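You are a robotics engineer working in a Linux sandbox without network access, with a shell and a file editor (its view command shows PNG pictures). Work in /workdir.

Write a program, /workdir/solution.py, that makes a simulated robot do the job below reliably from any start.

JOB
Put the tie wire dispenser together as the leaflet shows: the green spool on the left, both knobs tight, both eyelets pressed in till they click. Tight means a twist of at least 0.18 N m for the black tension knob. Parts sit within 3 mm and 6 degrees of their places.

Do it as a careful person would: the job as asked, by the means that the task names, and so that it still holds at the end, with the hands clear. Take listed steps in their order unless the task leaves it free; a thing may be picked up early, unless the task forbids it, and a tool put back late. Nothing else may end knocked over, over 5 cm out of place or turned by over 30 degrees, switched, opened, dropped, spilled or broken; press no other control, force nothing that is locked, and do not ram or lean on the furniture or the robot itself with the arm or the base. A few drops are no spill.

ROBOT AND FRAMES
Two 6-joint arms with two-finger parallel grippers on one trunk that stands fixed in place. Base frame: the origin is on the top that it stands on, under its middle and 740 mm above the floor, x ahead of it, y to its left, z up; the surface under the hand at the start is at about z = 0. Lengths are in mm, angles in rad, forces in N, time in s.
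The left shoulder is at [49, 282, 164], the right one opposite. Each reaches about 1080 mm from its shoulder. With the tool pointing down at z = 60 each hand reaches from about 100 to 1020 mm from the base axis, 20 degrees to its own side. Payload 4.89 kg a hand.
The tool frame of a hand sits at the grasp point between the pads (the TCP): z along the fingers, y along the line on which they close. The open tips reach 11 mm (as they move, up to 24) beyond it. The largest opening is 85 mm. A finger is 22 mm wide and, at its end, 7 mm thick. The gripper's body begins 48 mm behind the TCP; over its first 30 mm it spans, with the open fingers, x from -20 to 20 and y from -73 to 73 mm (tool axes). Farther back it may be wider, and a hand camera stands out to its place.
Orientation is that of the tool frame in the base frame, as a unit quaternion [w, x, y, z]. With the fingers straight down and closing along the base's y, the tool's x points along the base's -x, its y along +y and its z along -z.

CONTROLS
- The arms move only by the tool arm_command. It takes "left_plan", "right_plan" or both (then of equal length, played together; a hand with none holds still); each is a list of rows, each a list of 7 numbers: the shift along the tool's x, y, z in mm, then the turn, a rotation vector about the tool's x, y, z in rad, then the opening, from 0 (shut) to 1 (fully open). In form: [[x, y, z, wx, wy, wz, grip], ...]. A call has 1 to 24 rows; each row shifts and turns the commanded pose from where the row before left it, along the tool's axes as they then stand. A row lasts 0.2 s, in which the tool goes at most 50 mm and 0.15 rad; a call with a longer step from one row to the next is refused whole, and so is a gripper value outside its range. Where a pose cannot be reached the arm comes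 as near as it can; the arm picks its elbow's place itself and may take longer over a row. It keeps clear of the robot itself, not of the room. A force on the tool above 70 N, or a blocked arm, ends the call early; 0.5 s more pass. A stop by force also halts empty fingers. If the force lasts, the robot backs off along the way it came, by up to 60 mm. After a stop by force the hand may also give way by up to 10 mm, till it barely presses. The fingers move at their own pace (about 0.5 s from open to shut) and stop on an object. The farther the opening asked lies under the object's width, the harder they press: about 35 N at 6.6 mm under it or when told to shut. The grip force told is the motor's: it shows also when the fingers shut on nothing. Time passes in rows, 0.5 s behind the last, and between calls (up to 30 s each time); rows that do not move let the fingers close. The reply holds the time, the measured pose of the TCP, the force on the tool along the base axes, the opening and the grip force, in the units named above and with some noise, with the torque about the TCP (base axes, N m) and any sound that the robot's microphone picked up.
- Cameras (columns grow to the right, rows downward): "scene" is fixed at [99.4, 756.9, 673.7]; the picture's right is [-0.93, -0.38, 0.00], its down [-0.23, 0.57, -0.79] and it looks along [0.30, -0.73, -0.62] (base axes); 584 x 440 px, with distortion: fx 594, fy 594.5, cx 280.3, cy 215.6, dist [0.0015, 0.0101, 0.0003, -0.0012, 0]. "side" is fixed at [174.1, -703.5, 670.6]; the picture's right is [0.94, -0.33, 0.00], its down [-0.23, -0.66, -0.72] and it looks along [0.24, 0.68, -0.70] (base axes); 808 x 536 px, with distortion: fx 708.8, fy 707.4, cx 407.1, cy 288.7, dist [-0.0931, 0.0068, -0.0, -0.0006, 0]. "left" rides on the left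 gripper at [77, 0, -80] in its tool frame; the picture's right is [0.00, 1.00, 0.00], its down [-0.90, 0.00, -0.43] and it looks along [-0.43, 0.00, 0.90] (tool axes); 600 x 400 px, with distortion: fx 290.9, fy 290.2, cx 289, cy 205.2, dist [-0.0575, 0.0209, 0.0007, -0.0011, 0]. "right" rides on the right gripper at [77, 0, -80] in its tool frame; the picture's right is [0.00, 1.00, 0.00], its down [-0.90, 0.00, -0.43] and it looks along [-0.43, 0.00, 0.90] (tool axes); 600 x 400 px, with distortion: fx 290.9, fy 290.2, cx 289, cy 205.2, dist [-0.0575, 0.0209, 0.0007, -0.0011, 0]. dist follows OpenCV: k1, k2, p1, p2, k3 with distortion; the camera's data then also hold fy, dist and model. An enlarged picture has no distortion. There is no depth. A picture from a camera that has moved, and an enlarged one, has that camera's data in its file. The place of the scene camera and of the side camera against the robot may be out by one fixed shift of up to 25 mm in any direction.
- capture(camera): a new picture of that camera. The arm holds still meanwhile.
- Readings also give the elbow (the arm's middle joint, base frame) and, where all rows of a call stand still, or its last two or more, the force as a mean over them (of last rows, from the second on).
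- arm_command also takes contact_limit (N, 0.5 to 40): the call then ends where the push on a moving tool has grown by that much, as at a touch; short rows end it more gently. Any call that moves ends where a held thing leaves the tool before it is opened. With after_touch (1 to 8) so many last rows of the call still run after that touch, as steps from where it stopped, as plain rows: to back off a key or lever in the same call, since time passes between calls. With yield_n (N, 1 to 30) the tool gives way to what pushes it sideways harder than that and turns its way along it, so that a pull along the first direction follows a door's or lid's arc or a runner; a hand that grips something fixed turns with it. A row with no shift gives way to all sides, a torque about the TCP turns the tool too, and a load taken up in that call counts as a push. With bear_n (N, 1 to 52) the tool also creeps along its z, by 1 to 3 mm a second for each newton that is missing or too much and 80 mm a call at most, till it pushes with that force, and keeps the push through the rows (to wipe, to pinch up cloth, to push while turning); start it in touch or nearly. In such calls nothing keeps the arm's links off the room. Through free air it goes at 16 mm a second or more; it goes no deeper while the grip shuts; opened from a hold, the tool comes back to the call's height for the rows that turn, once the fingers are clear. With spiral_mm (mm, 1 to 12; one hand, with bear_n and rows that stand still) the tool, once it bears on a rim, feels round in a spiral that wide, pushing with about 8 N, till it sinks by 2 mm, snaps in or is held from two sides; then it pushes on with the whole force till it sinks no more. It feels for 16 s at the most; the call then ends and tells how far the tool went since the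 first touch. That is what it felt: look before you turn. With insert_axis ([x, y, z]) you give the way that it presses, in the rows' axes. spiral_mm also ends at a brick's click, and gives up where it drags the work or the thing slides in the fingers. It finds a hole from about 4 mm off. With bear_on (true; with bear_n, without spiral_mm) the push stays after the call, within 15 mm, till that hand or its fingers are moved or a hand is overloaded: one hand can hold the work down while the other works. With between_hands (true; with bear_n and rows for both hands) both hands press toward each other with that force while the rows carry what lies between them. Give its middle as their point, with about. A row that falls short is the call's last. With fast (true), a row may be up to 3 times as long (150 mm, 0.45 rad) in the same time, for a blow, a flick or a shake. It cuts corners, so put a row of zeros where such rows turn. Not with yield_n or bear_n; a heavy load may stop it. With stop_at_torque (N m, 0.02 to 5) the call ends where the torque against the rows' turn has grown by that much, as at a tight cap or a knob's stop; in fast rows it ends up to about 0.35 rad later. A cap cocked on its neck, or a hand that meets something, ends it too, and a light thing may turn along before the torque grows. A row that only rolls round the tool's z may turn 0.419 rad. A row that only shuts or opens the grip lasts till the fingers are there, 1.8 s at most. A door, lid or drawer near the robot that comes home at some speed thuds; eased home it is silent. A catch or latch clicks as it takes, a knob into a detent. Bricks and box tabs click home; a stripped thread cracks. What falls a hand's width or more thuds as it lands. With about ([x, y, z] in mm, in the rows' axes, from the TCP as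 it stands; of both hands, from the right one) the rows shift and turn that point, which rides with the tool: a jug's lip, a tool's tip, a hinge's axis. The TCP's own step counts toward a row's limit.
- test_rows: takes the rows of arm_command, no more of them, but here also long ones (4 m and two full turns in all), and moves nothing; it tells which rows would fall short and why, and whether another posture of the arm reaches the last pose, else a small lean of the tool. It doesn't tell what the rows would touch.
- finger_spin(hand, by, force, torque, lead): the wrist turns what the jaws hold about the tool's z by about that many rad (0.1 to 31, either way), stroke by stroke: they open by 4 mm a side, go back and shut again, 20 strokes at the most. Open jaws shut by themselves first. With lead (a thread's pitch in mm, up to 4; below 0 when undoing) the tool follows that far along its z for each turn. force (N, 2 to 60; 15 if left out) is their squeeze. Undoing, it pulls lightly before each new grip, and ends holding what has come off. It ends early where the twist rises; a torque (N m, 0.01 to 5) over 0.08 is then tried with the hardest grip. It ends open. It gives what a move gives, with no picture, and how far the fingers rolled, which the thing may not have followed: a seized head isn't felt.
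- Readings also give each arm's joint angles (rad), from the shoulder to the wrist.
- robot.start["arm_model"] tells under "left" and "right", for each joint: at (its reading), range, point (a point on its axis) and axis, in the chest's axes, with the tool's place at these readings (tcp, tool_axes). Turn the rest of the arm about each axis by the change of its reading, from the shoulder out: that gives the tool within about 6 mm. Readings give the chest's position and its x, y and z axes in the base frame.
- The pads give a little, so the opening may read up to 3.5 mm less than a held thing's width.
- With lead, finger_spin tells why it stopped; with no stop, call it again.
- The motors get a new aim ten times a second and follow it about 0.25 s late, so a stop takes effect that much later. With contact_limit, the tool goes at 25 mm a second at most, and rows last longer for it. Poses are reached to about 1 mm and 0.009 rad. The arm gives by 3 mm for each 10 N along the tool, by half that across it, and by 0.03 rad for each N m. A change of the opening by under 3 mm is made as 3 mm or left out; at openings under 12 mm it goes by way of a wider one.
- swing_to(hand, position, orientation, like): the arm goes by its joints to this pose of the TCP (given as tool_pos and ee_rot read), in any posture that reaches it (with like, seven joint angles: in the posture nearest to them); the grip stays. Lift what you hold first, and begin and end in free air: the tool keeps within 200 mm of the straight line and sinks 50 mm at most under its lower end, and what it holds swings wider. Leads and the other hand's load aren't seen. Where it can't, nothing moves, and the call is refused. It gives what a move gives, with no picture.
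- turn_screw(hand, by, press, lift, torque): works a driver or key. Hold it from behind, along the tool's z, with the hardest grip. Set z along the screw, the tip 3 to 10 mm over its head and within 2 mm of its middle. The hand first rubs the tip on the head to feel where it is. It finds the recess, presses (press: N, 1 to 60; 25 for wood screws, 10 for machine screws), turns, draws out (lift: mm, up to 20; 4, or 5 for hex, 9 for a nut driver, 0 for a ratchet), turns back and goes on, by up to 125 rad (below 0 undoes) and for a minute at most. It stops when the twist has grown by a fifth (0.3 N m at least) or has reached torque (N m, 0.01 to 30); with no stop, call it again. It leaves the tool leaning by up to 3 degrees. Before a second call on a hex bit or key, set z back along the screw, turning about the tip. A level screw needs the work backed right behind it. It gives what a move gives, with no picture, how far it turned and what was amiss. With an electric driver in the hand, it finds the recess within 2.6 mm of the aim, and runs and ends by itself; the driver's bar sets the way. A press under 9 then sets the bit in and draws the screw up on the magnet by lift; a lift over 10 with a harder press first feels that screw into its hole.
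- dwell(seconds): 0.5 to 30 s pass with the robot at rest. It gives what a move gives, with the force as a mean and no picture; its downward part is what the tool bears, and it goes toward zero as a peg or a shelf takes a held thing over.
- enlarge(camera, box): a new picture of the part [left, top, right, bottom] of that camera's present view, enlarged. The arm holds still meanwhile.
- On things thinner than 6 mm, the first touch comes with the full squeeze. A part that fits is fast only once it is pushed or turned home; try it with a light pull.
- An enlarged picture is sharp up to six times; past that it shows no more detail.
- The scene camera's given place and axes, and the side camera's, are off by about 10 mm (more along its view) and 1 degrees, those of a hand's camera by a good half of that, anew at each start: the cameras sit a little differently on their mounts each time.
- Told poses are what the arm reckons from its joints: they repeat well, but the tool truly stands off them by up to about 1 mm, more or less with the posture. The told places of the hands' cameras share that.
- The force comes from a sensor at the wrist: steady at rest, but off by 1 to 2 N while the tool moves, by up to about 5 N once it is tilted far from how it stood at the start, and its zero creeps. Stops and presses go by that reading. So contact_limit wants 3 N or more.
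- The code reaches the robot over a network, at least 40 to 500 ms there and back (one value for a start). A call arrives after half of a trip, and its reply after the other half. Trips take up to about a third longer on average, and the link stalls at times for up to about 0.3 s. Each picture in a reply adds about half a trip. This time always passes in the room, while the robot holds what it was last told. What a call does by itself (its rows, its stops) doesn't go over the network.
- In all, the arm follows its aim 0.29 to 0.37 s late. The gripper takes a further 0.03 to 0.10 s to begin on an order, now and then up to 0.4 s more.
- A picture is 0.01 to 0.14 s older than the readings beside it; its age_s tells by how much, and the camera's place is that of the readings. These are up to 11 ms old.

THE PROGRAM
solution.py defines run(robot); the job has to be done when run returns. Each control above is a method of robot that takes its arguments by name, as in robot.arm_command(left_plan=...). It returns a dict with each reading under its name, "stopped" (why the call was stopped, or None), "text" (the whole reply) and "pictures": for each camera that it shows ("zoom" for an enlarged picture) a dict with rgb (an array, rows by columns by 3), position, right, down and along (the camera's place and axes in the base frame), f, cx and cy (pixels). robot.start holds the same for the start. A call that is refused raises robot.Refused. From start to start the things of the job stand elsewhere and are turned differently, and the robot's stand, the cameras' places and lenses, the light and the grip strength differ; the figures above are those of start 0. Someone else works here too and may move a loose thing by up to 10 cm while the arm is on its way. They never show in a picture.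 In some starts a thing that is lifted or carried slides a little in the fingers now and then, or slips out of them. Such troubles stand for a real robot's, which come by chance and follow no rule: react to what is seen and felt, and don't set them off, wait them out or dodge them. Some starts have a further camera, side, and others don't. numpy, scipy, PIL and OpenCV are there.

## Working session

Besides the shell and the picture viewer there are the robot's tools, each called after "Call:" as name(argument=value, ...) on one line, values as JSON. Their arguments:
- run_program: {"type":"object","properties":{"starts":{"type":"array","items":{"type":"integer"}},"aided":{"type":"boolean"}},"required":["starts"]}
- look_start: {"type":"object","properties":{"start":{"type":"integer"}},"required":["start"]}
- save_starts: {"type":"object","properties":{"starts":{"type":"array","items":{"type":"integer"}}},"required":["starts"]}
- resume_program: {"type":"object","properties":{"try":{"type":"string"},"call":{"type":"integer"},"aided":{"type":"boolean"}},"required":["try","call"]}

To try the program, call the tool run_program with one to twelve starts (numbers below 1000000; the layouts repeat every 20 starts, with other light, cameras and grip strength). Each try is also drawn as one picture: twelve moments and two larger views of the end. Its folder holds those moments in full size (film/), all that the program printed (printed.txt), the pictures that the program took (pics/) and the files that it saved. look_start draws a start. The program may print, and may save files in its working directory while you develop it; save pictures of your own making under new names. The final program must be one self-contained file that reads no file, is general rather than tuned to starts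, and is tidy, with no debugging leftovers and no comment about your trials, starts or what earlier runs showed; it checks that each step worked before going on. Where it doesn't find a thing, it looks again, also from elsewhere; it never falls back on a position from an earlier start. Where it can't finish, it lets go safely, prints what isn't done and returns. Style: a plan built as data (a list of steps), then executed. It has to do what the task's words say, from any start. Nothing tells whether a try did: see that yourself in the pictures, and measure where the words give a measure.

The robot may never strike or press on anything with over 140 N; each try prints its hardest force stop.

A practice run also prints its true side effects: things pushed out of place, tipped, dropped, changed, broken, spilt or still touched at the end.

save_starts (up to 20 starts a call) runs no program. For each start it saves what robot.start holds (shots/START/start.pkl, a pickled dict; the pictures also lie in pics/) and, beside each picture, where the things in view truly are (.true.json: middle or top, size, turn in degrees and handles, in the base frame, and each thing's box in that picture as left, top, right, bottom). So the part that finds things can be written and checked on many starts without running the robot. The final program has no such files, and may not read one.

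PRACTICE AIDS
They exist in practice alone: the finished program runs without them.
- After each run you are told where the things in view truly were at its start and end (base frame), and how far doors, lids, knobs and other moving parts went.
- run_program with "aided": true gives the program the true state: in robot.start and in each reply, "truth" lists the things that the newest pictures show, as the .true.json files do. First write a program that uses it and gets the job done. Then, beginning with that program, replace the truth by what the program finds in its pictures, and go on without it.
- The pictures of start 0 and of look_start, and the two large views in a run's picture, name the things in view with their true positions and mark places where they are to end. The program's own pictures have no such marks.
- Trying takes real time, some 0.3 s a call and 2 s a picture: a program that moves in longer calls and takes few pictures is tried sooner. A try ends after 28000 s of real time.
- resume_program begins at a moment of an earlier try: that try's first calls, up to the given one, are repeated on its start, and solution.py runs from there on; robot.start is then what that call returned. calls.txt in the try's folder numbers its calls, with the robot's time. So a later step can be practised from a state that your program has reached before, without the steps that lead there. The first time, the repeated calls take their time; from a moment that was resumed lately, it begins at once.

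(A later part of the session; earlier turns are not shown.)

```bash
cd /workdir && grep -v "^ *[0-9.]* *c[0-9]" runs/013_start11/log.txt | awk '$1>225 && $1<356' | grep -E "#|< plan_fetch|< hover|< inspect" | cut -c1-220; echo;  awk '$1>985 && $1<1030' runs/013_start11/log.txt | grep -E "#|< plan_fetch|< hover| c[0-9]"| cut -c1-200
```

```text
 234.8       #049 refit <thrust collar [197.7 119.2  13.1] z[0.984 0.178 0.006]> -> <thrust collar [198.1 119.1  13.1] z[0.984 0.178 0.006]> m 0.89 err [-0.9 -0.9  1.1] tilt 90/90  0.0s
 243.6      < hover <placing [374.4 229.   26.9] drop 0>
 243.6       #050 fit_held <thrust collar [374.4 229.2  42.6] z[ 0.997 -0.08   0.008]> -> <thrust collar [374.5 228.8  42.5] z[ 0.996 -0.08   0.025]> m 0.79 err [-1.5 -1.2  0.5] tilt 89/90  0.2s
 250.1      #051 recognise <thrust collar [373.5 228.6  26.9] z[0. 0. 1.]> -> <thrust collar [373.6 220.6  25.4] z[-0.997  0.076  0.016]> m 0.82 err [-0.4 -1.4 -0.6] tilt 89/90  0.2s
 254.5      #052 recognise <thrust collar [373.6 220.6  25.4] z[0. 0. 1.]> -> <thrust collar [373.3 220.7  26.4] z[ 0.996 -0.083  0.016]> m 0.83 0.81 err [-0.7 -1.3  0.4] tilt 89/90  0.5s
 254.5     < inspect <thrust collar [373.3 220.4  27.2] z[ 0.996 -0.083  0.016]>
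 254.5      < plan_fetch <pick left <top tau -90 held [ 0.   0.  22.3] z[-1.  0. -0.]> open 44 ELSEWHERE cost 12.0>
 271.0       #053 refit <thrust collar [373.3 220.4  27.2] z[ 0.996 -0.083  0.016]> -> <thrust collar [372.7 220.3  27.2] z[ 0.996 -0.083  0.016]> m 0.83 err [-1.3 -1.7  1.2] tilt 89/90  0.0s
 278.5      < hover <placing [374.4 229.   27. ] drop 0>
 278.5       #054 fit_held <thrust collar [374.3 229.   43.4] z[ 0.996 -0.088  0.02 ]> -> <thrust collar [374.7 228.4  43.6] z[ 0.996 -0.088 -0.   ]> m 0.85 err [-0.3 -1.6  0.6] tilt 90/90  0.2s
 285.0      #055 recognise <thrust collar [375.2 228.2  26.9] z[0. 0. 1.]> -> <thrust collar [375.7 226.2  25.2] z[-0.996  0.094  0.014]> m 0.84 err [-0.3 -0.8 -0.8] tilt 89/90  0.2s
 289.5      #056 recognise <thrust collar [375.7 226.2  25.2] z[0. 0. 1.]> -> <thrust collar [374.8 226.3  26.8] z[ 0.996 -0.09   0.017]> m 0.83 0.84 err [-1.2 -0.7  0.8] tilt 89/90  0.6s
 289.5     < inspect <thrust collar [374.8 226.5  27.2] z[ 0.996 -0.09   0.017]>
 289.5      < plan_fetch <pick left <top tau -90 held [ 0.   0.  22.3] z[-1.  0. -0.]> open 44 ELSEWHERE cost 12.0>
 306.7       #057 refit <thrust collar [374.8 226.5  27.2] z[ 0.996 -0.09   0.017]> -> <thrust collar [374.8 225.8  27.2] z[ 0.996 -0.09   0.017]> m 0.82 err [-1.2 -1.2  1.2] tilt 89/90  0.0s
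 314.6      < hover <placing [374.4 229.   26.9] drop 0>
 314.6       #058 fit_held <thrust collar [374.  229.4  43.1] z[ 0.996 -0.086  0.016]> -> <thrust collar [374.2 228.7  43. ] z[ 0.996 -0.086  0.004]> m 0.80 err [-1.8 -1.3  1. ] tilt 90/90  0.2s
 321.1      #059 recognise <thrust collar [374.3 228.7  27.5] z[0. 0. 1.]> -> <thrust collar [375.1 228.8  25.2] z[-0.996  0.083  0.017]> m 0.84 err [-0.9 -1.2 -0.8] tilt 89/90  0.3s
 325.6      #060 recognise <thrust collar [375.1 228.8  25.2] z[0. 0. 1.]> -> <thrust collar [374.3 229.   26.5] z[ 0.997 -0.078  0.01 ]> m 0.82 0.86 err [-1.7 -1.   0.5] tilt 89/90  0.6s
 325.6     < inspect <thrust collar [374.3 229.3  27.1] z[ 0.997 -0.078  0.01 ]>
 325.6      < plan_fetch <pick left <top tau -90 held [ 0.   0.  22.3] z[-1.  0. -0.]> open 44 ELSEWHERE cost 12.0>
 342.6       #061 refit <thrust collar [374.3 229.3  27.1] z[ 0.997 -0.078  0.01 ]> -> <thrust collar [374.5 228.8  27.1] z[ 0.997 -0.078  0.01 ]> m 0.83 err [-1.5 -1.2  1.1] tilt 89/90  0.0s
 350.4      < hover <placing [374.4 229.   26.9] drop 0>
 350.4       #062 fit_held <thrust collar [373.7 228.9  43.1] z[ 0.997 -0.076  0.01 ]> -> <thrust collar [373.5 228.   42.7] z[ 0.997 -0.076 -0.001]> m 0.83 err [-1.5 -1.   0.7] tilt 90/90  0.2s

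 985.3        c589 L 12  [376.6 229.1 109.6] F [-0.5  0.9  0.1] Tz 0.010 w 44.0 g 0.1 j6 -0.08   
 985.3       #133 refit <thrust collar [374.9 228.9  27.1] z[ 0.968 -0.251 -0.007]> -> <thrust collar [374.6 228.4  27.1] z[ 0.968 -0.251 -0.007]> m 0.82 err [-1.4 -1.6  1.1] tilt 90/90  0.0s
 986.7       c591 L 2  [375.7 229.2  75.7] F [-1.   0.7  0. ] Tz 0.020 w 44.0 g 0.1 j6 -0.09   
 988.6       c592 L 6 {'contact_limit': 6.0} [376.  228.9  50.3] F [-0.4  1.1  0.4] Tz 0.020 w 44.0 g 0.1 j6 -0.09   
 989.7       c593 L 1  [376.  229.   50.6] F [-0.7  1.   0.7] Tz 0.020 w 24.8 g 20.0 j6 -0.09   
 991.6      c594 L 6  [375.5 229.1  90.5] F [-0.3  0.9 -0.9] Tz 0.020 w 24.8 g 19.9 j6 -0.09   
 993.0        c596 L 2  [375.  229.2  65.6] F [-0.6  0.7 -0.5] Tz 0.030 w 24.8 g 19.7 j6 -0.08   
 993.0      < hover <placing [374.4 229.   26.9] drop 0>
 993.0       #134 fit_held <thrust collar [373.8 228.8  42.9] z[ 0.968 -0.252 -0.007]> -> <thrust collar [373.4 228.   42.4] z[ 0.968 -0.252 -0.006]> m 0.82 err [-1.6 -1.   0.4] tilt 90/90  0.1s
 995.2      c598 L 6 {'contact_limit': 5} [376.1 230.   50.5] F [-0.1  1.2  0.5] Tz 0.020 w 24.8 g 19.3 j6 -0.09  stopped in row 6 (left hand): the force on the tool changed by as much as was asked; t
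 996.3       c599 L 1  [376.1 230.   50.4] F [-0.3  1.1  0. ] Tz 0.030 w 36.7 g 0.0 j6 -0.09   
 997.8       c600 L 4  [375.6 230.   90.1] F [-0.2  0.6 -0.7] Tz 0.010 w 36.7 g 0.1 j6 -0.09   
 999.4       c602 L 3  [362.6 229.3 136.5] F [-0.4  0.8 -0.8] Tz 0.000 w 85.3 g 0.1 j6 0.18   
 999.4      #135 recognise <thrust collar [374.5 228.9  27.2] z[0. 0. 1.]> -> <thrust collar [375.5 229.   25.5] z[-0.968  0.249  0.016]> m 0.84 err [-0.5 -1.  -0.5] tilt 89/90  0.2s
1003.8       c605 L 14  [376.4 242.6 135.4] F [-0.6  0.4 -0.2] Tz 0.030 w 85.3 g 0.1 j6 -1.44   
1003.8      #136 recognise <thrust collar [375.5 229.   25.5] z[0. 0. 1.]> -> <thrust collar [374.9 229.1  26.5] z[-0.968  0.252  0.006]> m 0.84 0.82 err [-1.1 -0.9  0.5] tilt 90/90  0.5s
1003.8      < plan_fetch <pick left <top tau -90 held [ 0.   0.  22.3] z[-1.  0. -0.]> open 44 ELSEWHERE cost 12.0>
1018.2        c608 L 12  [376.4 229.  109.8] F [-0.3  0.9  0.1] Tz 0.040 w 44.3 g 0.1 j6 -0.08   
1018.2       #137 refit <thrust collar [374.8 229.4  27.1] z[ 0.968 -0.252 -0.006]> -> <thrust collar [374.3 228.9  27.1] z[ 0.968 -0.252 -0.006]> m 0.82 err [-1.7 -1.1  1.1] tilt 90/90  0.0s
1019.5       c610 L 2  [375.3 229.2  75.6] F [-0.3  1.   0.1] Tz 0.020 w 44.3 g 0.1 j6 -0.08   
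1021.5       c611 L 6 {'contact_limit': 6.0} [375.5 229.4  49.8] F [-0.2  0.8  0.1] Tz 0.030 w 44.3 g 0.1 j6 -0.08   
1022.5       c612 L 1  [375.4 229.4  49.7] F [-0.3  0.7  0.2] Tz 0.030 w 25.7 g 19.7 j6 -0.08   
1024.3      c613 L 6  [376.  229.1  90. ] F [-0.5  0.6 -1.3] Tz 0.010 w 16.5 g 0.0 j6 -0.08  stopped in row 6 (left hand): the held thing left the tool; the commanded pose is now the measured one 
1025.4   c614 L 1  [376.  229.1  89.9] F [-0.3  0.8 -1.1] Tz 0.010 w 26.5 g 0.0 j6 -0.08   
1027.9   c615 L 9  [375.4 229.4 200.7] F [-0.2  0.8 -0.9] Tz 0.020 w 26.5 g 0.0 j6 -0.08   
1028.8   c616 R 1  [ 370.  -560.1  399.4] F [0.  0.2 0.6] Tz 0.010 w 85.3 g 0.1 j6 -0.83   
```

```bash
cd /workdir && awk '$1>1120 && $1<1172' runs/013_start11/log.txt | grep -E "#|< plan_fetch|< hover| c[0-9]"| cut -c1-200 | tail -22; echo; grep -E "PRINT|> slide_on|> start_thread|> search|> overlook|< plan_fetch|> set_down" runs/013_start2/log.txt | head -40 | cut -c1-170
```

```text
1141.3      < plan_fetch <pick right <top tau 0 held [ 0.   0.  19.4] z[ 0.  0. -1.]> open 50 <goal [402.   77.  111.9]> cost 0.0>
1144.2        c703 R 4  [ 278.2 -210.9  103.8] F [-0.2  0.1  0.7] Tz 0.010 w 49.1 g 0.2 j6 0.08   
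1144.2       #157 refit <tension knob [ 275.7 -211.4   25. ] z[ 0.033 -0.002  0.999]> -> <tension knob [ 275.7 -211.6   25. ] z[ 0.033 -0.002  0.999]> m 0.89 err [ 0.6 -0.6  0.5] tilt 2/0  0.0s
1145.6       c705 R 2  [ 277.1 -210.6   69.7] F [-0.2  0.1  1. ] Tz 0.020 w 49.1 g 0.0 j6 0.08   
1147.6       c706 R 6 {'contact_limit': 6.0} [ 277.  -210.8   50.1] F [ 0.6 -0.4  2. ] Tz 0.010 w 49.1 g 0.0 j6 0.08  stopped in row 6 (right hand): the force on the tool changed by as much as was ask
1148.5       c707 R 1  [ 277.  -211.6   50.4] F [-0.5  0.1  0.5] Tz 0.020 w 49.1 g 0.1 j6 0.08   
1150.0       c708 R 3  [ 277.1 -210.7  104.3] F [-0.4 -0.1  0.5] Tz 0.010 w 49.1 g 0.0 j6 0.08   
1150.9   c709 L 1  [368.5 559.5 400. ] F [-0.5  0.7 -0.4] Tz 0.020 w 85.3 g 0.1 j6 -0.83   
1152.0   c710 R 1  [ 277.2 -210.7  104.4] F [-0.3  0.   0.3] Tz 0.010 w 59.1 g 0.1 j6 0.07   
1154.3   c711 R 8  [ 277.3 -211.2  199.9] F [-0.1  0.   0.1] Tz 0.010 w 59.1 g 0.0 j6 0.07   
1156.1       c713 R 4  [ 289.2 -211.2  136.1] F [-0.5  0.2  1.1] Tz 0.030 w 85.3 g 0.1 j6 0.24   
1156.1      #158 recognise <tension knob [ 275.7 -211.4   25. ] z[0. 0. 1.]> -> <tension knob [ 276.3 -211.9   23.5] z[ 0. -0.  1.]> m 0.88 err [ 1.3 -0.9 -1.1] tilt 0/0  0.4s
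1160.0       c716 R 11  [ 255.6 -176.   127.5] F [ 0.  -0.3  0.6] Tz 0.020 w 85.3 g 0.1 j6 1.70   
1160.0      #159 recognise <tension knob [ 276.3 -211.9   23.5] z[0. 0. 1.]> -> <tension knob [ 276.1 -211.8   24.2] z[-0.  0.  1.]> m 0.87 0.76 err [ 1.1 -0.8 -0.4] tilt 0/0  0.8s
1160.0      < plan_fetch <pick right <top tau 0 held [ 0.   0.  19.4] z[ 0.  0. -1.]> open 50 <goal [402.   77.  111.9]> cost 0.0>
1164.7        c719 R 12  [ 276.2 -210.9  104.3] F [-0.1  0.3  0.6] Tz 0.000 w 49.1 g 0.0 j6 0.09   
1164.7       #160 refit <tension knob [ 275.9 -211.4   24.7] z[-0.  0.  1.]> -> <tension knob [ 275.6 -211.5   24.7] z[-0. -0.  1.]> m 0.89 err [ 0.6 -0.5  0.1] tilt 0/0  0.0s
1166.0       c721 R 2  [ 275.4 -211.    69.1] F [-0.4  0.1  0.9] Tz 0.010 w 49.1 g 0.0 j6 0.10   
1167.9       c722 R 6 {'contact_limit': 6.0} [ 275.9 -210.9   50.8] F [ 0.1 -0.2  1.5] Tz 0.000 w 49.1 g 0.1 j6 0.10  stopped in row 6 (right hand): the force on the tool changed by as much as was ask
1169.0       c723 R 1  [ 275.9 -210.7   50.9] F [-0.2 -0.3  0.9] Tz 0.010 w 49.1 g 0.0 j6 0.10   
1170.3       c724 R 3  [ 275.2 -211.6  104.2] F [0.2 0.  0.4] Tz 0.010 w 49.1 g 0.1 j6 0.10   
1171.2   c725 L 1  [368.5 559.5 400. ] F [-0.4  0.6 -0.5] Tz 0.020 w 85.3 g 0.1 j6 -0.83   

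   3.7    > overlook 0
  59.5   > overlook 0
  69.1   > search [7]
  69.1    > overlook 0
  69.1  > slide_on <seat brake pad +48>
 105.0      < plan_fetch <pick left <top tau 45 held [-8.5  0.  20.2] z[ 0.707  0.    -0.707]> open 60 <goal [352.2 -22.3  35.7]> cost 3.0>
 144.5  > slide_on <seat brake pad -48>
 152.8      < plan_fetch <pick left <top tau 0 held [ 0.   0.  19.2] z[ 0.  0. -1.]> open 60 <goal [ 351.6 -118.3   35.7]> cost 0.3>
 181.5  > slide_on <seat green spool +48>
 191.4      < plan_fetch <pick left <top tau 0 held [ 0.   0.  18.1] z[ 0.  0. -1.]> open 73 <goal [352.2 -22.3  65.2]> cost 0.0>
 196.9  PRINT green spool on the left: the green spool has been moved
 202.7  > slide_on <seat green spool +48>
 210.5  PRINT green spool on the left: the green spool isn't where it was seen
 216.4  > slide_on <seat green spool +48>
 216.4     > search [green spool]
 216.4      > overlook 0
 239.7      < plan_fetch <pick left <top tau 0 held [ 0.   0.  18.1] z[ 0.  0. -1.]> open 73 <goal [352.2 -22.3  65.2]> cost 0.0>
 272.1  > slide_on <seat bare spool -48>
 279.9      < plan_fetch <pick left <top tau 0 held [ 0.   0.  18.1] z[ 0.  0. -1.]> open 73 <goal [ 351.6 -118.3   65.2]> cost 0.0>
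 312.1  > slide_on <seat thrust collar +48>
 321.8      < plan_fetch <pick left <top tau 15 held [-6.5  0.  20.3] z[ 0.259  0.    -0.966]> open 44 <goal [352.2 -22.3  96.2]> cost 1.3>
 350.5  > slide_on <seat thrust collar -48>
 358.0      < plan_fetch <pick left <top tau 0 held [ 0.   0.  19.3] z[ 0.  0. -1.]> open 44 <goal [ 351.6 -118.3   96.2]> cost 0.0>
 383.7  > start_thread <seat tension knob +48>
 405.3      < plan_fetch <pick right <top tau -30 held [ 0.   0.  19.4] z[-0.5    0.    -0.866]> open 50 <goal [ 343.5 -250.3   24.5]> cost 4.8>
 418.6     > set_down right <goal [ 343.5 -250.3   24.5]>
 442.0      < plan_fetch <pick right <top tau 0 held [ 0.   0.  19.4] z[ 0.  0. -1.]> open 50 <goal [352.2 -22.3 112.7]> cost 0.0>
 485.6  PRINT left knob started: the knob's thread hasn't taken
 488.5  PRINT left knob started: the tension knob is no longer in the right hand
 492.8  > start_thread <seat tension knob +48>
 501.3      < plan_fetch <pick right <top tau 45 held [-4.   0.  19.4] z[ 0.707  0.    -0.707]> open 50 <goal [ 343.5 -250.3   24.5]> cost 5.2>
 521.5     > set_down right <goal [ 343.5 -250.3   24.5]>
 538.5      < plan_fetch <pick right <top tau 0 held [ 0.   0.  19.4] z[ 0.  0. -1.]> open 50 <goal [352.2 -22.3 112.7]> cost 0.0>
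 611.1  PRINT left knob started: the tension knob doesn't go in
 614.4   > set_down right <goal [ 343.5 -250.3   24.5]>
 630.2  > start_thread <seat tension knob +48>
 638.3      < plan_fetch <pick right <top tau 0 held [ 0.   0.  19.4] z[ 0.  0. -1.]> open 50 <goal [352.2 -22.3 112.7]> cost 0.0>
 707.4  PRINT left knob started: the tension knob doesn't go in
 710.7   > set_down right <goal [ 343.5 -250.3   24.6]>
 726.5  > start_thread <seat tension knob +48>
```

```bash
cd /workdir; ls; wc -l src/*.py; cat mk.sh; cat src/00_head.py src/10_geometry.py src/20_parts.py
```

```text
dev
lst.py
mk.sh
mont.py
pics
runs
shots
solution.py
src
start0
v
   12 src/00_head.py
  143 src/10_geometry.py
  139 src/20_parts.py
  203 src/30_vision.py
  235 src/35_finding.py
  131 src/40_arm.py
  253 src/45_planning.py
  152 src/50_robot.py
  191 src/55_bench.py
  334 src/60_job.py
   61 src/70_plan.py
 1854 total
#!/bin/sh
cd /workdir; cat src/*.py "$@" > solution.py; python -c "import solution" && wc -l solution.py
"""Assembles the tie wire dispenser as its leaflet shows."""
import itertools
from contextlib import suppress
from dataclasses import dataclass, replace
from functools import cached_property, lru_cache

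import cv2
import numpy as np
from scipy.linalg import block_diag
from scipy.spatial.transform import Rotation


# ---------------------------------------------------------------------------
# Geometry
# ---------------------------------------------------------------------------
X_AXIS, Y_AXIS, UP = np.eye(3)


def rot(vector):
    return Rotation.from_rotvec(vector).as_matrix()


def rotvec(matrix):
    return Rotation.from_matrix(matrix).as_rotvec()


def norm(v):
    return np.linalg.norm(v, axis=-1)


def unit(v):
    v = np.asarray(v, float)
    return v / np.maximum(norm(v), 1e-9)[..., None]


def angle(a, b):
    return np.arccos(np.clip(np.sum(unit(a) * unit(b), -1), -1, 1))


def turn_onto(a, b):
    """The least rotation that takes direction a to direction b."""
    axis = np.cross(a, b)
    if norm(axis) < 1e-9:
        axis = np.cross(a, X_AXIS if abs(a[0]) < 0.9 else Y_AXIS)
    return rot(unit(axis) * angle(a, b))


def downward(yaw=0.0, pitch=0.0):
    """Tool axes with the fingers down; a positive pitch swings them toward the camera's side."""
    return rot(UP * yaw) @ np.diag([-1.0, 1.0, -1.0]) @ rot(Y_AXIS * pitch)


class Pose:
    """A rigid placement: position p and axes R."""

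    def __init__(self, p=(0, 0, 0), R=np.eye(3)):
        self.p, self.R = np.array(p, float), np.array(R, float)

    def __matmul__(self, other):
        return Pose(self.world(other.p), self.R @ other.R)

    @property
    def z(self):
        return self.R[:, 2]

    def inverse(self):
        return Pose(-self.p @ self.R, self.R.T)

    def world(self, points):
        return np.asarray(points, float) @ self.R.T + self.p

    def local(self, points):
        return (np.asarray(points, float) - self.p) @ self.R

    def shifted(self, shift):
        return Pose(self.p + shift, self.R)

    def toward(self, other, share):
        turn = rot(rotvec(self.R.T @ other.R) * share)
        return Pose(self.p + (other.p - self.p) * share, self.R @ turn)

    def gap(self, other):
        """Distance and angle to another pose."""
        return norm(other.p - self.p), norm(rotvec(self.R.T @ other.R))


def circle(x, y, z, radius, count):
    a = (np.arange(count) + 0.5) * 2 * np.pi / count
    radial = np.stack([np.cos(a), np.sin(a), 0 * a], 1)
    return radial * radius + [x, y, z], np.cross(UP, radial)


def line(a, b, spacing):
    a, b = np.asarray(a, float), np.asarray(b, float)
    count = int(np.clip(norm(b - a) / spacing + 0.3, 2, 60))
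    share = (np.arange(count)[:, None] + 0.5) / count
    return a + (b - a) * share, np.tile(unit(b - a), (count, 1))


class Shape:
    """A solid of upright rods (x, y, z0, z1, r) and boxes (x0, x1, y0, y1, z0, z1).

    rims (x, y, z, r) are circles seen on its faces; spacing is that of its edge samples.
    """

    def __init__(self, rods=(), boxes=(), rims=(), spacing=2.5):
        self.rods = np.array(rods, float).reshape(-1, 5)
        self.boxes = np.sort(np.array(boxes, float).reshape(-1, 3, 2), axis=2)
        self.spacing = spacing
        circles = [(x, y, z, r) for x, y, z0, z1, r in self.rods for z in (z0, z1)] + list(rims)
        edges = [circle(*c, int(np.clip(6.3 * c[3] / spacing, 16, 48))) for c in circles]
        for box in self.boxes:
            corners = np.array(list(itertools.product(*box)))
            edges += [line(corners[i], corners[i | bit], spacing)
                      for i in range(8) for bit in (1, 2, 4) if not i & bit]
        self.points, self.tangents = (np.concatenate(e) for e in zip(*edges))
        self.radius = norm(self.points).max()
        ends = np.concatenate([self.boxes[:, :, 0], self.boxes[:, :, 1], self.points])
        self.middle, self.half = (ends.max(0) + ends.min(0)) / 2, np.ptp(ends, axis=0) / 2

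    def outline(self, eye):
        """Points and tangents of all edges, with the rods' flanks as they show from eye."""
        edges = [(self.points, self.tangents)]
        for x, y, z0, z1, r in self.rods:
            bearing = np.arctan2(eye[1] - y, eye[0] - x)
            spread = np.arccos(r / max(np.hypot(eye[0] - x, eye[1] - y), r))
            for a in (bearing - spread, bearing + spread):
                foot = [x + r * np.cos(a), y + r * np.sin(a)]
                edges.append(line(foot + [z0], foot + [z1], self.spacing))
        return (np.concatenate(e) for e in zip(*edges))

    def hides(self, points, eye, grow=-0.15):
        """Which of the points the solid, grown by that much, hides from eye."""
        ray = eye - points + 1e-9
        hidden = np.zeros(len(points), bool)
        for box in self.boxes:
            t = np.sort((box + [-grow, grow] - points[:, :, None]) / ray[:, :, None], axis=2)
            hidden |= np.maximum(t[:, :, 0].max(1), 0) < np.minimum(t[:, :, 1].min(1), 1)
        for x, y, z0, z1, r in self.rods:
            t = np.sort(([z0 - grow, z1 + grow] - points[:, 2:]) / ray[:, 2:], axis=1)
            offset, flat = points[:, :2] - [x, y], ray[:, :2]
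            a = np.sum(flat ** 2, 1)
            middle = -np.sum(offset * flat, 1) / a
            half = np.sqrt(np.maximum(middle ** 2 - (np.sum(offset ** 2, 1) - (r + grow) ** 2) / a, 0))
            hidden |= (np.maximum(np.maximum(t[:, 0], middle - half), 0)
                       < np.minimum(np.minimum(t[:, 1], middle + half), 1))
        return hidden

    def distance(self, points):
        """Signed distance of points from the solid."""
        excesses = [np.abs(points - box.mean(1)) - np.ptp(box, axis=1) / 2 for box in self.boxes]
        excesses += [np.stack([norm(points[..., :2] - [x, y]) - r,
                               np.abs(points[..., 2] - (z0 + z1) / 2) - (z1 - z0) / 2], -1)
                     for x, y, z0, z1, r in self.rods]
        return np.min([norm(np.maximum(e, 0)) + np.minimum(e.max(-1), 0) for e in excesses], axis=0)


# ---------------------------------------------------------------------------
# The dispenser's parts, the work board and the gripper
# ---------------------------------------------------------------------------
@dataclass(frozen=True, eq=False)
class Kind:
    """A sort of part. Its origin is the middle of the body that the fingers take, z its axis."""
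    name: str
    shape: Shape
    width: float        # across that body
    height: float       # of that body
    stand: float        # of the origin over a top that the part stands on
    colour: str
    count: int
    reversible: bool = True


def ring(radius, height, bore, spacing):
    return Shape([(0, 0, -height / 2, height / 2, radius)], spacing=spacing,
                 rims=[(0, 0, -height / 2, bore), (0, 0, height / 2, bore)])


SPOOL = Shape([(0, 0, -25, -22, 27.4), (0, 0, -22, 22, 26.4), (0, 0, 22, 25, 27.4)],
              rims=[(0, 0, -25, 7.5), (0, 0, 25, 7.5)], spacing=4)
EYELET_HOLE_Y, LEG_Y = 48.0, 72.0
PAD = Kind("brake pad", ring(20.78, 8.4, 6.3, 2.8), 42, 9, 4.5, "cork", 2)
GREEN_SPOOL = Kind("green spool", SPOOL, 54.8, 50, 25, "green", 1)
BARE_SPOOL = Kind("bare spool", SPOOL, 54.8, 50, 25, "grey", 1)
COLLAR = Kind("thrust collar", ring(12.87, 11.4, 6.4, 2), 26, 12, 6, "blue", 2)
KNOB = Kind("tension knob", Shape([(0, 0, -5.5, 5.4, 15.5), (0, 0, -10.5, -5.5, 9.3)],
                                  rims=[(0, 0, 5.4, 5), (0, 0, -10.5, 5)], spacing=2.2),
            31.6, 11, 10.5, "black", 2, False)
EYELET = Kind("guide eyelet", Shape([(0, 0, -5, 5, 8.9), (0, 0, -12, -5, 5)],
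                                    rims=[(0, 0, 5, 3.7)], spacing=1.5), 18, 10, 12, "white", 2, False)
BRIDGE = Kind("guide bridge", Shape([(0, s * LEG_Y, -54, -4, 5) for s in (-1, 1)], [(-11, 11, -84, 84, -4, 4)],
                                    [(0, s * EYELET_HOLE_Y, z, 5.4) for s in (-1, 1) for z in (-4, 4)], 4),
              22, 8, 54, "grey", 1, False)
KINDS = (GREEN_SPOOL, BARE_SPOOL, PAD, COLLAR, KNOB, EYELET, BRIDGE)

# Foot and board share one frame: its origin lies on the board under the middle of the foot.
SPINDLE_X, SPINDLE_Y, SPINDLE_TOP = 27.3, 48.0, 95.0
SOCKET_X, SOCKET_TOP, PLATE_TOP, BOARD_TOP = -41.7, 31.0, 16.0, 14.0
FOOT = Shape(
    [rod for s in (-1, 1) for rod in ((SOCKET_X, s * LEG_Y, 15.5, 30.8, 10.75),
                                      (SPINDLE_X, s * SPINDLE_Y, 15.5, 82.8, 5.9),
                                      (SPINDLE_X, s * SPINDLE_Y, 84.8, 94, 3.9))],
    [(-63.85, 63.85, -93.73, 93.73, 1, 14.7)],
    [rim for s in (-1, 1) for rim in ((SOCKET_X, s * LEG_Y, 30.8, 5.9),
                                      (SPINDLE_X, s * SPINDLE_Y, SPINDLE_TOP, 3))])
BOARD = Shape(boxes=[(-160, 140, -430, 430, -BOARD_TOP, 0), (-73, 73, -103, 103, 0, 6),
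                     (73, 107, -379.5, -200.5, 0, 14), (-17, 17, -337, -233, 0, 7.5)], spacing=8)
SHEET, SHEET_LEAN = Shape(boxes=[(0, 0.5, -210, 210, 0, 306)], spacing=6), 0.524
LEAFLET = Shape(boxes=[(-4, 170, -215, 215, -20, 312)], spacing=15)
BEHIND_BOARD = Shape(boxes=[(-20, 170, -350, 350, -20, 312)], spacing=15)
MAST = Shape(boxes=[(-130, 80, -45, 45, 0, 120), (-130, 25, -45, 45, 0, 900)], spacing=15)
TABLE = Shape(boxes=[(-400, 900, -1200, 1200, -100, 0)], spacing=900)
WALL = Shape(boxes=[(380, 700, -1200, 1200, 0, 1500)], spacing=900)
ARM_BASES = Shape([(60, y, 0, 20, 80) for y in (-420, 420)])


@dataclass(eq=False)
class Thing:
    """A solid at a place; kind is set where it is one of the parts."""
    shape: Shape
    pose: Pose
    kind: Kind = None

    def moved(self, pose):
        return Thing(self.shape, pose, self.kind)

    def hides(self, points, eye, grow=-0.15):
        return self.shape.hides(self.pose.local(points), self.pose.local(eye), grow)

    @cached_property
    def points(self):
        return self.pose.world(self.shape.points)

    @cached_property
    def middle(self):
        return self.pose.world(self.shape.middle)

    def distance(self, points, enough=np.inf):
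        """Signed distances of points from the solid; those over enough may be given too small."""
        local = self.pose.local(points)
        result = (np.abs(local - self.shape.middle) - self.shape.half).max(-1)
        near = result < enough
        if near.any():
            result[near] = self.shape.distance(local[near])
        return result

    def gap(self, other, enough):
        """The distance from another thing, up to enough."""
        if norm(self.middle - other.middle) - norm(self.shape.half) - norm(other.shape.half) > enough:
            return enough
        return min(self.distance(other.points, enough).min(), other.distance(self.points, enough).min(), enough)

    def edges(self, eye, screens=()):
        """Points and tangents of the edges that show from eye, past the screens."""
        local_eye = self.pose.local(eye)
        points, tangents = self.shape.outline(local_eye)
        shown = ~self.shape.hides(points, local_eye)
        points, tangents = self.pose.world(points[shown]), tangents[shown] @ self.pose.R.T
        for screen in screens:
            shown = ~screen.hides(points, eye, 1.0)
            points, tangents = points[shown], tangents[shown]
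        return points, tangents


def part_at(kind, pose):
    return Thing(kind.shape, pose, kind)


MAX_OPENING, PAD_HALF, PAD_LENGTH = 85.0, 11.0, 37.5
CAMERA = Pose([77, 0, -80], np.array([[0, 1, 0], [-0.9023, 0, -0.4311], [-0.4311, 0, 0.9023]]).T)
CAMERA_PITCH = 0.4456       # the pitch of the tool at which its camera looks straight down


def tip(opening):
    """How far the fingertips reach beyond the TCP."""
    return np.sqrt(57.3 ** 2 - (opening / 2 - 6) ** 2) - 33.1


@lru_cache(None)
def fingers(opening):
    """Both fingers in the tool frame, pads first."""
    y, z = opening / 2, tip(opening)
    links = [(PAD_HALF, y, y + 7.5, z - PAD_LENGTH, z),
             (PAD_HALF, y + 7, y + 14, z - PAD_LENGTH, z - 6),
             (14, y + 7, y + 23, z - PAD_LENGTH, z - 22),
             (20, y, y + 32, z - 58, z - PAD_LENGTH)]
    return Shape(boxes=[(-x, x, s * y0, s * y1, z0, z1) for x, y0, y1, z0, z1 in links for s in (-1, 1)],
                 spacing=3.5)


HAND = Shape([(0, 0, -142, -102, 43)],
             [(-22, 22, -30, 30, -102, -48), (-20, 20, -70, 70, -100, -52),
              (62, 102, -24, 24, -114, -72), (38, 70, -16, 16, -142, -105), (-58, -28, -22, 22, -122, -78)],
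             spacing=12)
```

```bash
cd /workdir; cat src/50_robot.py src/55_bench.py
```

```text
# ---------------------------------------------------------------------------
# A hand: moving, gripping and taking pictures
# ---------------------------------------------------------------------------
MAX_ROWS = 24


class Mishap(Exception):
    """Something didn't go as planned, and the step has to be taken up afresh."""


class NoWay(Mishap):
    """The arm can't get to a pose that was planned."""


class Hand:
    """One arm with its gripper and its camera."""

    def __init__(self, robot, name, readings):
        self.robot, self.name, self.readings = robot, name, readings
        self.arm = Arm(1 if name == "left" else -1)
        self.lens = robot.start["pictures"][name]
        self.opening = MAX_OPENING      # as last asked for
        self.kind = self.grip = None    # of the part that it holds
        self.mount, self.wood = Pose(), (0, 0, 0)
        self.foot = None                # as this hand's camera has it
        self.sounds = []
        self.aside = Pose([370, self.arm.side * 560, 400], downward())
        self.bias = np.zeros(3)         # of the pictures' told places against the readings
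        self.aim = self.pose            # the commanded pose, as reckoned from the rows
        self.agreed = 1                 # calls on end whose readings bore that reckoning out

    def reading(self, name):
        return np.array(self.readings[f"{self.name}_{name}"], float)

    @property
    def pose(self):
        axes = Rotation.from_quat(np.roll(self.reading("ee_rot"), -1)).as_matrix()
        return Pose(self.reading("tool_pos") + self.bias, axes)

    @property
    def width(self):
        return float(np.clip(self.reading("grip_width"), 0, MAX_OPENING))

    @property
    def load(self):
        return self.grip and part_at(self.kind, self.grip.held)

    @property
    def roll(self):
        return -self.arm.side * self.reading("joint angles")[-1]

    def bodies(self):
        return hand_at(self.pose, self.width, self.load)

    def balls(self):
        return self.arm.chain([*np.delete(self.reading("joint angles"), 2)[:5], self.roll])[1]

    def holds(self):
        """Whether the fingers are pressing on something as wide as the part they were to take."""
        return bool(self.grip and -4 < self.width - self.grip.width < 2.5 and self.reading("grip_force") > 5)

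    def row(self, shift=(0, 0, 0), turn=(0, 0, 0)):
        return [*map(float, shift), *map(float, turn), float(self.opening / MAX_OPENING)]

    def rows(self, poses):
        return [self.row(a.local(b.p), rotvec(a.R.T @ b.R)) for a, b in zip([self.aim] + poses, poses)]

    def command(self, rows, **options):
        """Plays the rows and tells whether they were stopped; a part that slips out is a mishap."""
        reply = self.robot.arm_command(**{f"{self.name}_plan": rows}, **options)
        self.readings.update(reply)
        self.sounds.append(str(reply.get("heard", "")))
        for row in rows:
            self.aim = self.aim @ Pose(row[:3], rot(row[3:6]))
        astray = reply["stopped"] or np.any(np.greater(self.aim.gap(self.pose), (1.6, 0.02)))
        self.agreed = 1 if astray else self.agreed + 1
        self.aim = self.aim.toward(self.pose, max(1 / self.agreed, 0.25))
        if self.grip and not self.holds():
            raise Mishap(f"the {self.kind.name} is no longer in the {self.name} hand")
        return bool(reply["stopped"])

    def follow(self, path, **options):
        """Goes through the poses, one a row. Tells whether a stop that was asked for came; any other is a mishap."""
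        while path:
            lead_in = straight(self.aim, path[0], 49, 0.148)
            if len(lead_in) > 2:
                raise Mishap(f"the {self.name} arm fell short")
            count = MAX_ROWS - len(lead_in) + 1
            if self.command(self.rows(lead_in + path[1:count]), **options):
                if not options:
                    raise Mishap(f"the {self.name} arm was stopped: {self.readings['stopped']}")
                return True
            path = path[count:]
        return False

    def reaches(self, path):
        """Whether the robot holds that it can follow the path."""
        every = len(path) // (MAX_ROWS - 2) + 1
        reply = self.robot.test_rows(**{f"{self.name}_plan": self.rows(path[every - 1:-1:every] + path[-1:])})
        return "fall short" not in reply["text"]

    def move(self, goal, step=20.0):
        """Goes straight to the goal, and makes sure that it is there."""
        for _ in range(3):
            self.follow(straight(self.aim, goal, step))
            if self.agreed > 1:
                return
        if norm(self.pose.p - goal.p) > 4:
            raise Mishap(f"the {self.name} arm can't get to its place")

    def rise(self, height, step=20.0):
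        self.follow(straight(self.aim, self.aim.shifted(UP * height), step) + [self.aim.shifted(UP * height)])

    def touch(self, goal, force=6.0):
        """Feels its way straight to the goal; gives the distance by which a touch left it short."""
        self.follow(straight(self.aim, goal, 4.5), contact_limit=force)
        return norm(self.pose.p - goal.p)

    def open_to(self, opening):
        self.grip, self.opening = None, min(opening, MAX_OPENING)
        self.command([self.row()])

    def take(self, kind, grip):
        """Shuts the fingers on a part; tells whether they have it."""
        self.open_to(grip.width - 10 if grip.width > 24 else 0)
        self.kind, self.grip = kind, grip
        if not self.holds():
            self.grip = None
        return bool(self.grip)

    def picture(self, point=None, span=0.0):
        """An enlarged picture that takes in span mm around the point, or all that the camera sees."""
        size = np.array(self.lens["rgb"].shape[1::-1])
        middle, half = size / 2, size / 2
        if point is not None:
            seen = (self.pose @ CAMERA @ self.mount).local(point)
            ray = seen[:2] / max(seen[2], 1)
            ray *= 1 + self.lens.get("dist", [0])[0] * min(ray @ ray, 1)
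            half = half * np.clip(self.lens["f"] * span / max(seen[2], 1) / size[1], 1 / 6, 1)
            middle = np.clip(ray * self.lens["f"] + [self.lens["cx"], self.lens["cy"]], half, size - half)
        box = [int(round(x)) for x in (*(middle - half), *(middle + half))]
        return self.robot.enlarge(camera=self.name, box=box)["pictures"]["zoom"]

    def view(self, point=None, span=0.0, screens=()):
        view = View(self.picture(point, span), self.mount, self.wood)
        view.tool = view.told @ CAMERA.inverse()
        view.screens = [Thing(fingers(round(self.width)), view.tool), *screens]
        shift = 0.3 * (view.tool.p - self.pose.p)
        self.bias, self.aim = self.bias + shift, self.aim.shifted(shift)
        return view


# ---------------------------------------------------------------------------
# The bench: what is known of it, getting about over it, and looking at it
# ---------------------------------------------------------------------------
# Places of a camera from the foot (ahead, out to its own side, up), with the tool's pitch.
VIEWPOINTS = ((-60, 290, 520, 0.25), (-10, 150, 470, 0.3), (-130, 420, 450, 0.3), (60, 380, 490, 0.4))
# Yaw, pitch and distance of the looks at the foot by which a camera's mount is found.
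CALIBRATION_LOOKS = ((0, 0.45, 340), (-1.3, 0, 250), (0, -0.25, 250), (1.3, 0, 250))
CLEAR_HEIGHT = 400.0


def replanning(action, *arguments):
    """Does the action; where it finds no way, that pose is barred and it plans anew."""
    for _ in range(8):
        with suppress(NoWay):
            return action(*arguments)
    return action(*arguments)


class Bench:
    """Both hands and the things around them."""

    def __init__(self, robot):
        readings = dict(robot.start)
        self.hands = [Hand(robot, name, readings) for name in ("left", "right")]
        self.table, self.mast = Thing(TABLE, Pose()), Thing(MAST, Pose())
        self.board = self.foot = None
        self.clutter = []       # the leaflet, and heaps of cloth
        self.loose = []         # parts that lie about
        self.filled = []        # seats that have their part
        self.doubted = []       # parts seen from afar that a close look didn't bear out
        self.barred = []        # hands and poses that the robot declined

    def other(self, hand):
        return self.hands[hand is self.hands[0]]

    def mounted(self, foot):
        return [part_at(seat.kind, foot.pose @ seat.pose) for seat in self.filled]

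    def things(self, hand, without=None):
        """All that is known to be on the bench, as this hand has it."""
        foot = hand.foot or self.foot
        dispenser = [Thing(WALL, self.board.pose), self.board, foot, *self.mounted(foot)] if foot else []
        loose = [part for part in self.loose if part is not without]
        return [self.table, self.mast] + self.clutter + dispenser + loose

    def space(self, hand, without=None, alone=False):
        """What the hand has to keep clear of; alone, if the other is taken to be parked."""
        other = self.other(hand)
        balls = other.arm.chain(other.arm.joints(other.aside))[1] if alone else other.balls()
        return Space(hand.arm, self.things(hand, without) + ([] if alone else other.bodies()),
                     balls, [pose for whose, pose in self.barred if whose is hand])

    def travel(self, hand, goal, opening=None, onward=()):
        """Goes to the goal by a clear way, having made sure that the arm can also go onward from there."""
        widest = max(hand.width, opening or 0)
        routes = list(itertools.islice(self.space(hand).routes(hand.aim, goal, widest, hand.load), 0, 7, 3))
        for route in routes:
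            if hand.reaches(route + list(onward)):
                hand.opening = opening or hand.opening
                hand.follow(route + [goal])
                return
        self.barred.append((hand, [goal, *onward][-1]))
        raise NoWay(f"the {hand.name} hand has no clear way")

    def go_to(self, hand, pose):
        if hand.pose.gap(pose)[0] > 10:
            self.travel(hand, pose, None if hand.grip else MAX_OPENING)

    def park(self, hand):
        self.go_to(hand, hand.aside)

    def overlook(self, index):
        """Brings each hand to a viewpoint over its own half of the bench."""
        ahead, aside, height, pitch = VIEWPOINTS[index]
        x, y, _ = self.board.pose.p if self.board else (350, 0, 0)
        for hand in sorted(self.hands, key=lambda hand: hand.arm.side * hand.pose.p[1]):
            self.go_to(hand, aimed(np.array([x + ahead, y + hand.arm.side * aside, height]), 0, downward(0, pitch)))

    def look(self, hand, point, span, without=None, screens=()):
        """A view of that span around the point, with whatever may stand in its way."""
        sight = line(hand.pose.world(CAMERA.p), point, 20)[0]
        things = [thing for thing in self.things(hand, without) if thing not in (self.board, self.table)]
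        things += [self.board.moved(self.board.pose.shifted(-3 * UP)), *self.other(hand).bodies()[:2], *screens]
        return hand.view(point, span, [thing for thing in things if thing.distance(sight, span).min() < span])

    def survey(self):
        """Finds the foot, sets each camera by it, and finds the leaflet, other clutter and the parts."""
        for hand in self.hands:
            hand.wood = (0, 0, 0)
            hand.rise(max(CLEAR_HEIGHT - hand.pose.p[2], 0), 40)
        self.sight_foot()
        self.board = Thing(BOARD, self.foot.pose)
        self.clutter = [find_leaflet([], self.board)]
        for hand in self.hands:
            self.set_camera(hand)
        self.foot = self.hands[0].foot.moved(self.hands[0].foot.pose.toward(self.hands[1].foot.pose, 0.5))
        self.board = Thing(BOARD, Pose([*self.foot.pose.p[:2], BOARD_TOP], self.foot.pose.R))
        self.overlook(0)
        wide = [hand.view() for hand in self.hands]
        for hand, view in zip(self.hands, wide):
            hand.wood = wood_tone(view, self.board)
            view.tones -= hand.wood
        self.clutter = [find_leaflet(wide, self.board)] + [heap for view in wide for heap in find_heaps(view, self.foot)]
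        self.search(KINDS)

    def sight_foot(self):
        for index in range(len(VIEWPOINTS)):
            self.overlook(index)
            for hand in self.hands:
                self.foot = find_foot(hand.view())
                if self.foot:
                    return
        raise Mishap("the dispenser's foot is nowhere to be seen")

    def set_camera(self, hand):
        """Finds how the camera sits on its mount, and the foot's exact place, from several sides."""
        self.park(self.other(hand))
        middle, views = self.foot.pose.world([0, 0, 26]), []
        for yaw, pitch, distance in CALIBRATION_LOOKS:
            self.travel(hand, aimed(middle, distance, downward(hand.arm.side * yaw, pitch)))
            views.append(hand.view(middle, 210))
        foot, mount = calibrate(self.foot, views)
        if min(view.match(foot) for view in views) < 0.45:
            raise Mishap(f"the {hand.name} camera doesn't make out the foot")
        hand.foot, hand.mount = foot, mount

    def missing(self, kind):
        return kind.count - sum(x.kind is kind for x in self.loose + self.filled + [h for h in self.hands if h.grip])

    def search(self, kinds):
        """Looks from one viewpoint after another till all parts of these kinds are accounted for."""
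        for index in range(len(VIEWPOINTS)):
            if not any(self.missing(kind) for kind in kinds):
                return
            self.overlook(index)
            tiles = [(hand, hand.view([self.board.pose.p[0] + ahead, hand.pose.p[1], 0], 400 + 30 * index))
                     for hand in self.hands for ahead in (-130, 110)]
            for kind in kinds:
                self.follow_leads(kind, tiles, self.missing(kind) + 3 + 2 * index)

    def follow_leads(self, kind, tiles, tries):
        """Enlarges the likeliest signs of a kind of part, and notes the parts that they turn out to be."""
        leads = []
        for hand, tile in tiles if self.missing(kind) else ():
            found = bar_leads(tile, [self.board, self.foot]) if kind is BRIDGE else round_leads(kind, tile, self.board)
            for merit, lead in found:
                others = [self.foot, self.mast, Thing(ARM_BASES, Pose()), *self.clutter, *self.doubted, *tile.screens]
                unlikely = any(thing.hides(lead.pose.p[None], tile.camera.p, 8)[0] for thing in others)
                leads.append((merit * (0.3 if unlikely else 1), hand, tile, lead))
        tried = []
        for _, hand, tile, lead in sorted(leads, key=lambda entry: -entry[0]):
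            if not self.missing(kind) or len(tried) == tries:
                return
            known = self.loose + self.mounted(self.foot)
            if (any(norm(lead.pose.p - spot) < 0.6 * kind.width for spot in tried)
                    or any(part.hides(lead.pose.p[None], tile.camera.p, 2)[0] for part in known)):
                continue
            tried.append(lead.pose.p)
            view = self.look(hand, lead.pose.p, 3 * kind.shape.radius + 20)
            part = recognise(attitudes(lead, view), [view], 0.8 * kind.shape.radius)
            if part and -15 < part.pose.p[2] < 130 and all(norm(part.pose.p - x.pose.p) > 9 for x in known):
                self.loose.append(part)

    def look_closely(self, hand, target, known_as, earlier):
        """A view of the target from close by, and from another side than in the earlier views."""
        radius = target.shape.radius
        tool = plan_look(self.space(hand, known_as), hand.pose, target, 195 + radius, earlier)
        if tool is None:
            raise Mishap(f"the {hand.name} hand can't get a close look")
        self.travel(hand, tool, MAX_OPENING)
        return self.look(hand, target.pose.p, 2.2 * radius + 36, known_as)

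    def inspect(self, hand, part):
        """Looks at a loose part from close by and from several sides; gives it as it truly lies."""
        self.park(self.other(hand))
        kind, views, lead = part.kind, [], part
        for _ in range(3):
            views.append(replanning(self.look_closely, hand, lead, part, views))
            found = recognise(attitudes(lead, views[-1]), views[-2:], 30)
            lead = found or lead
            if found and len(views) > 1:
                found = come_to_rest(found, [self.table, self.board, hand.foot], views[-1].camera.p)
                self.loose[self.loose.index(part)] = found
                return found
            if lead is part and len(views) > 1:
                break
        self.loose.remove(part)
        self.doubted.append(part)
        raise Mishap(f"the {kind.name} isn't where it was seen")
```

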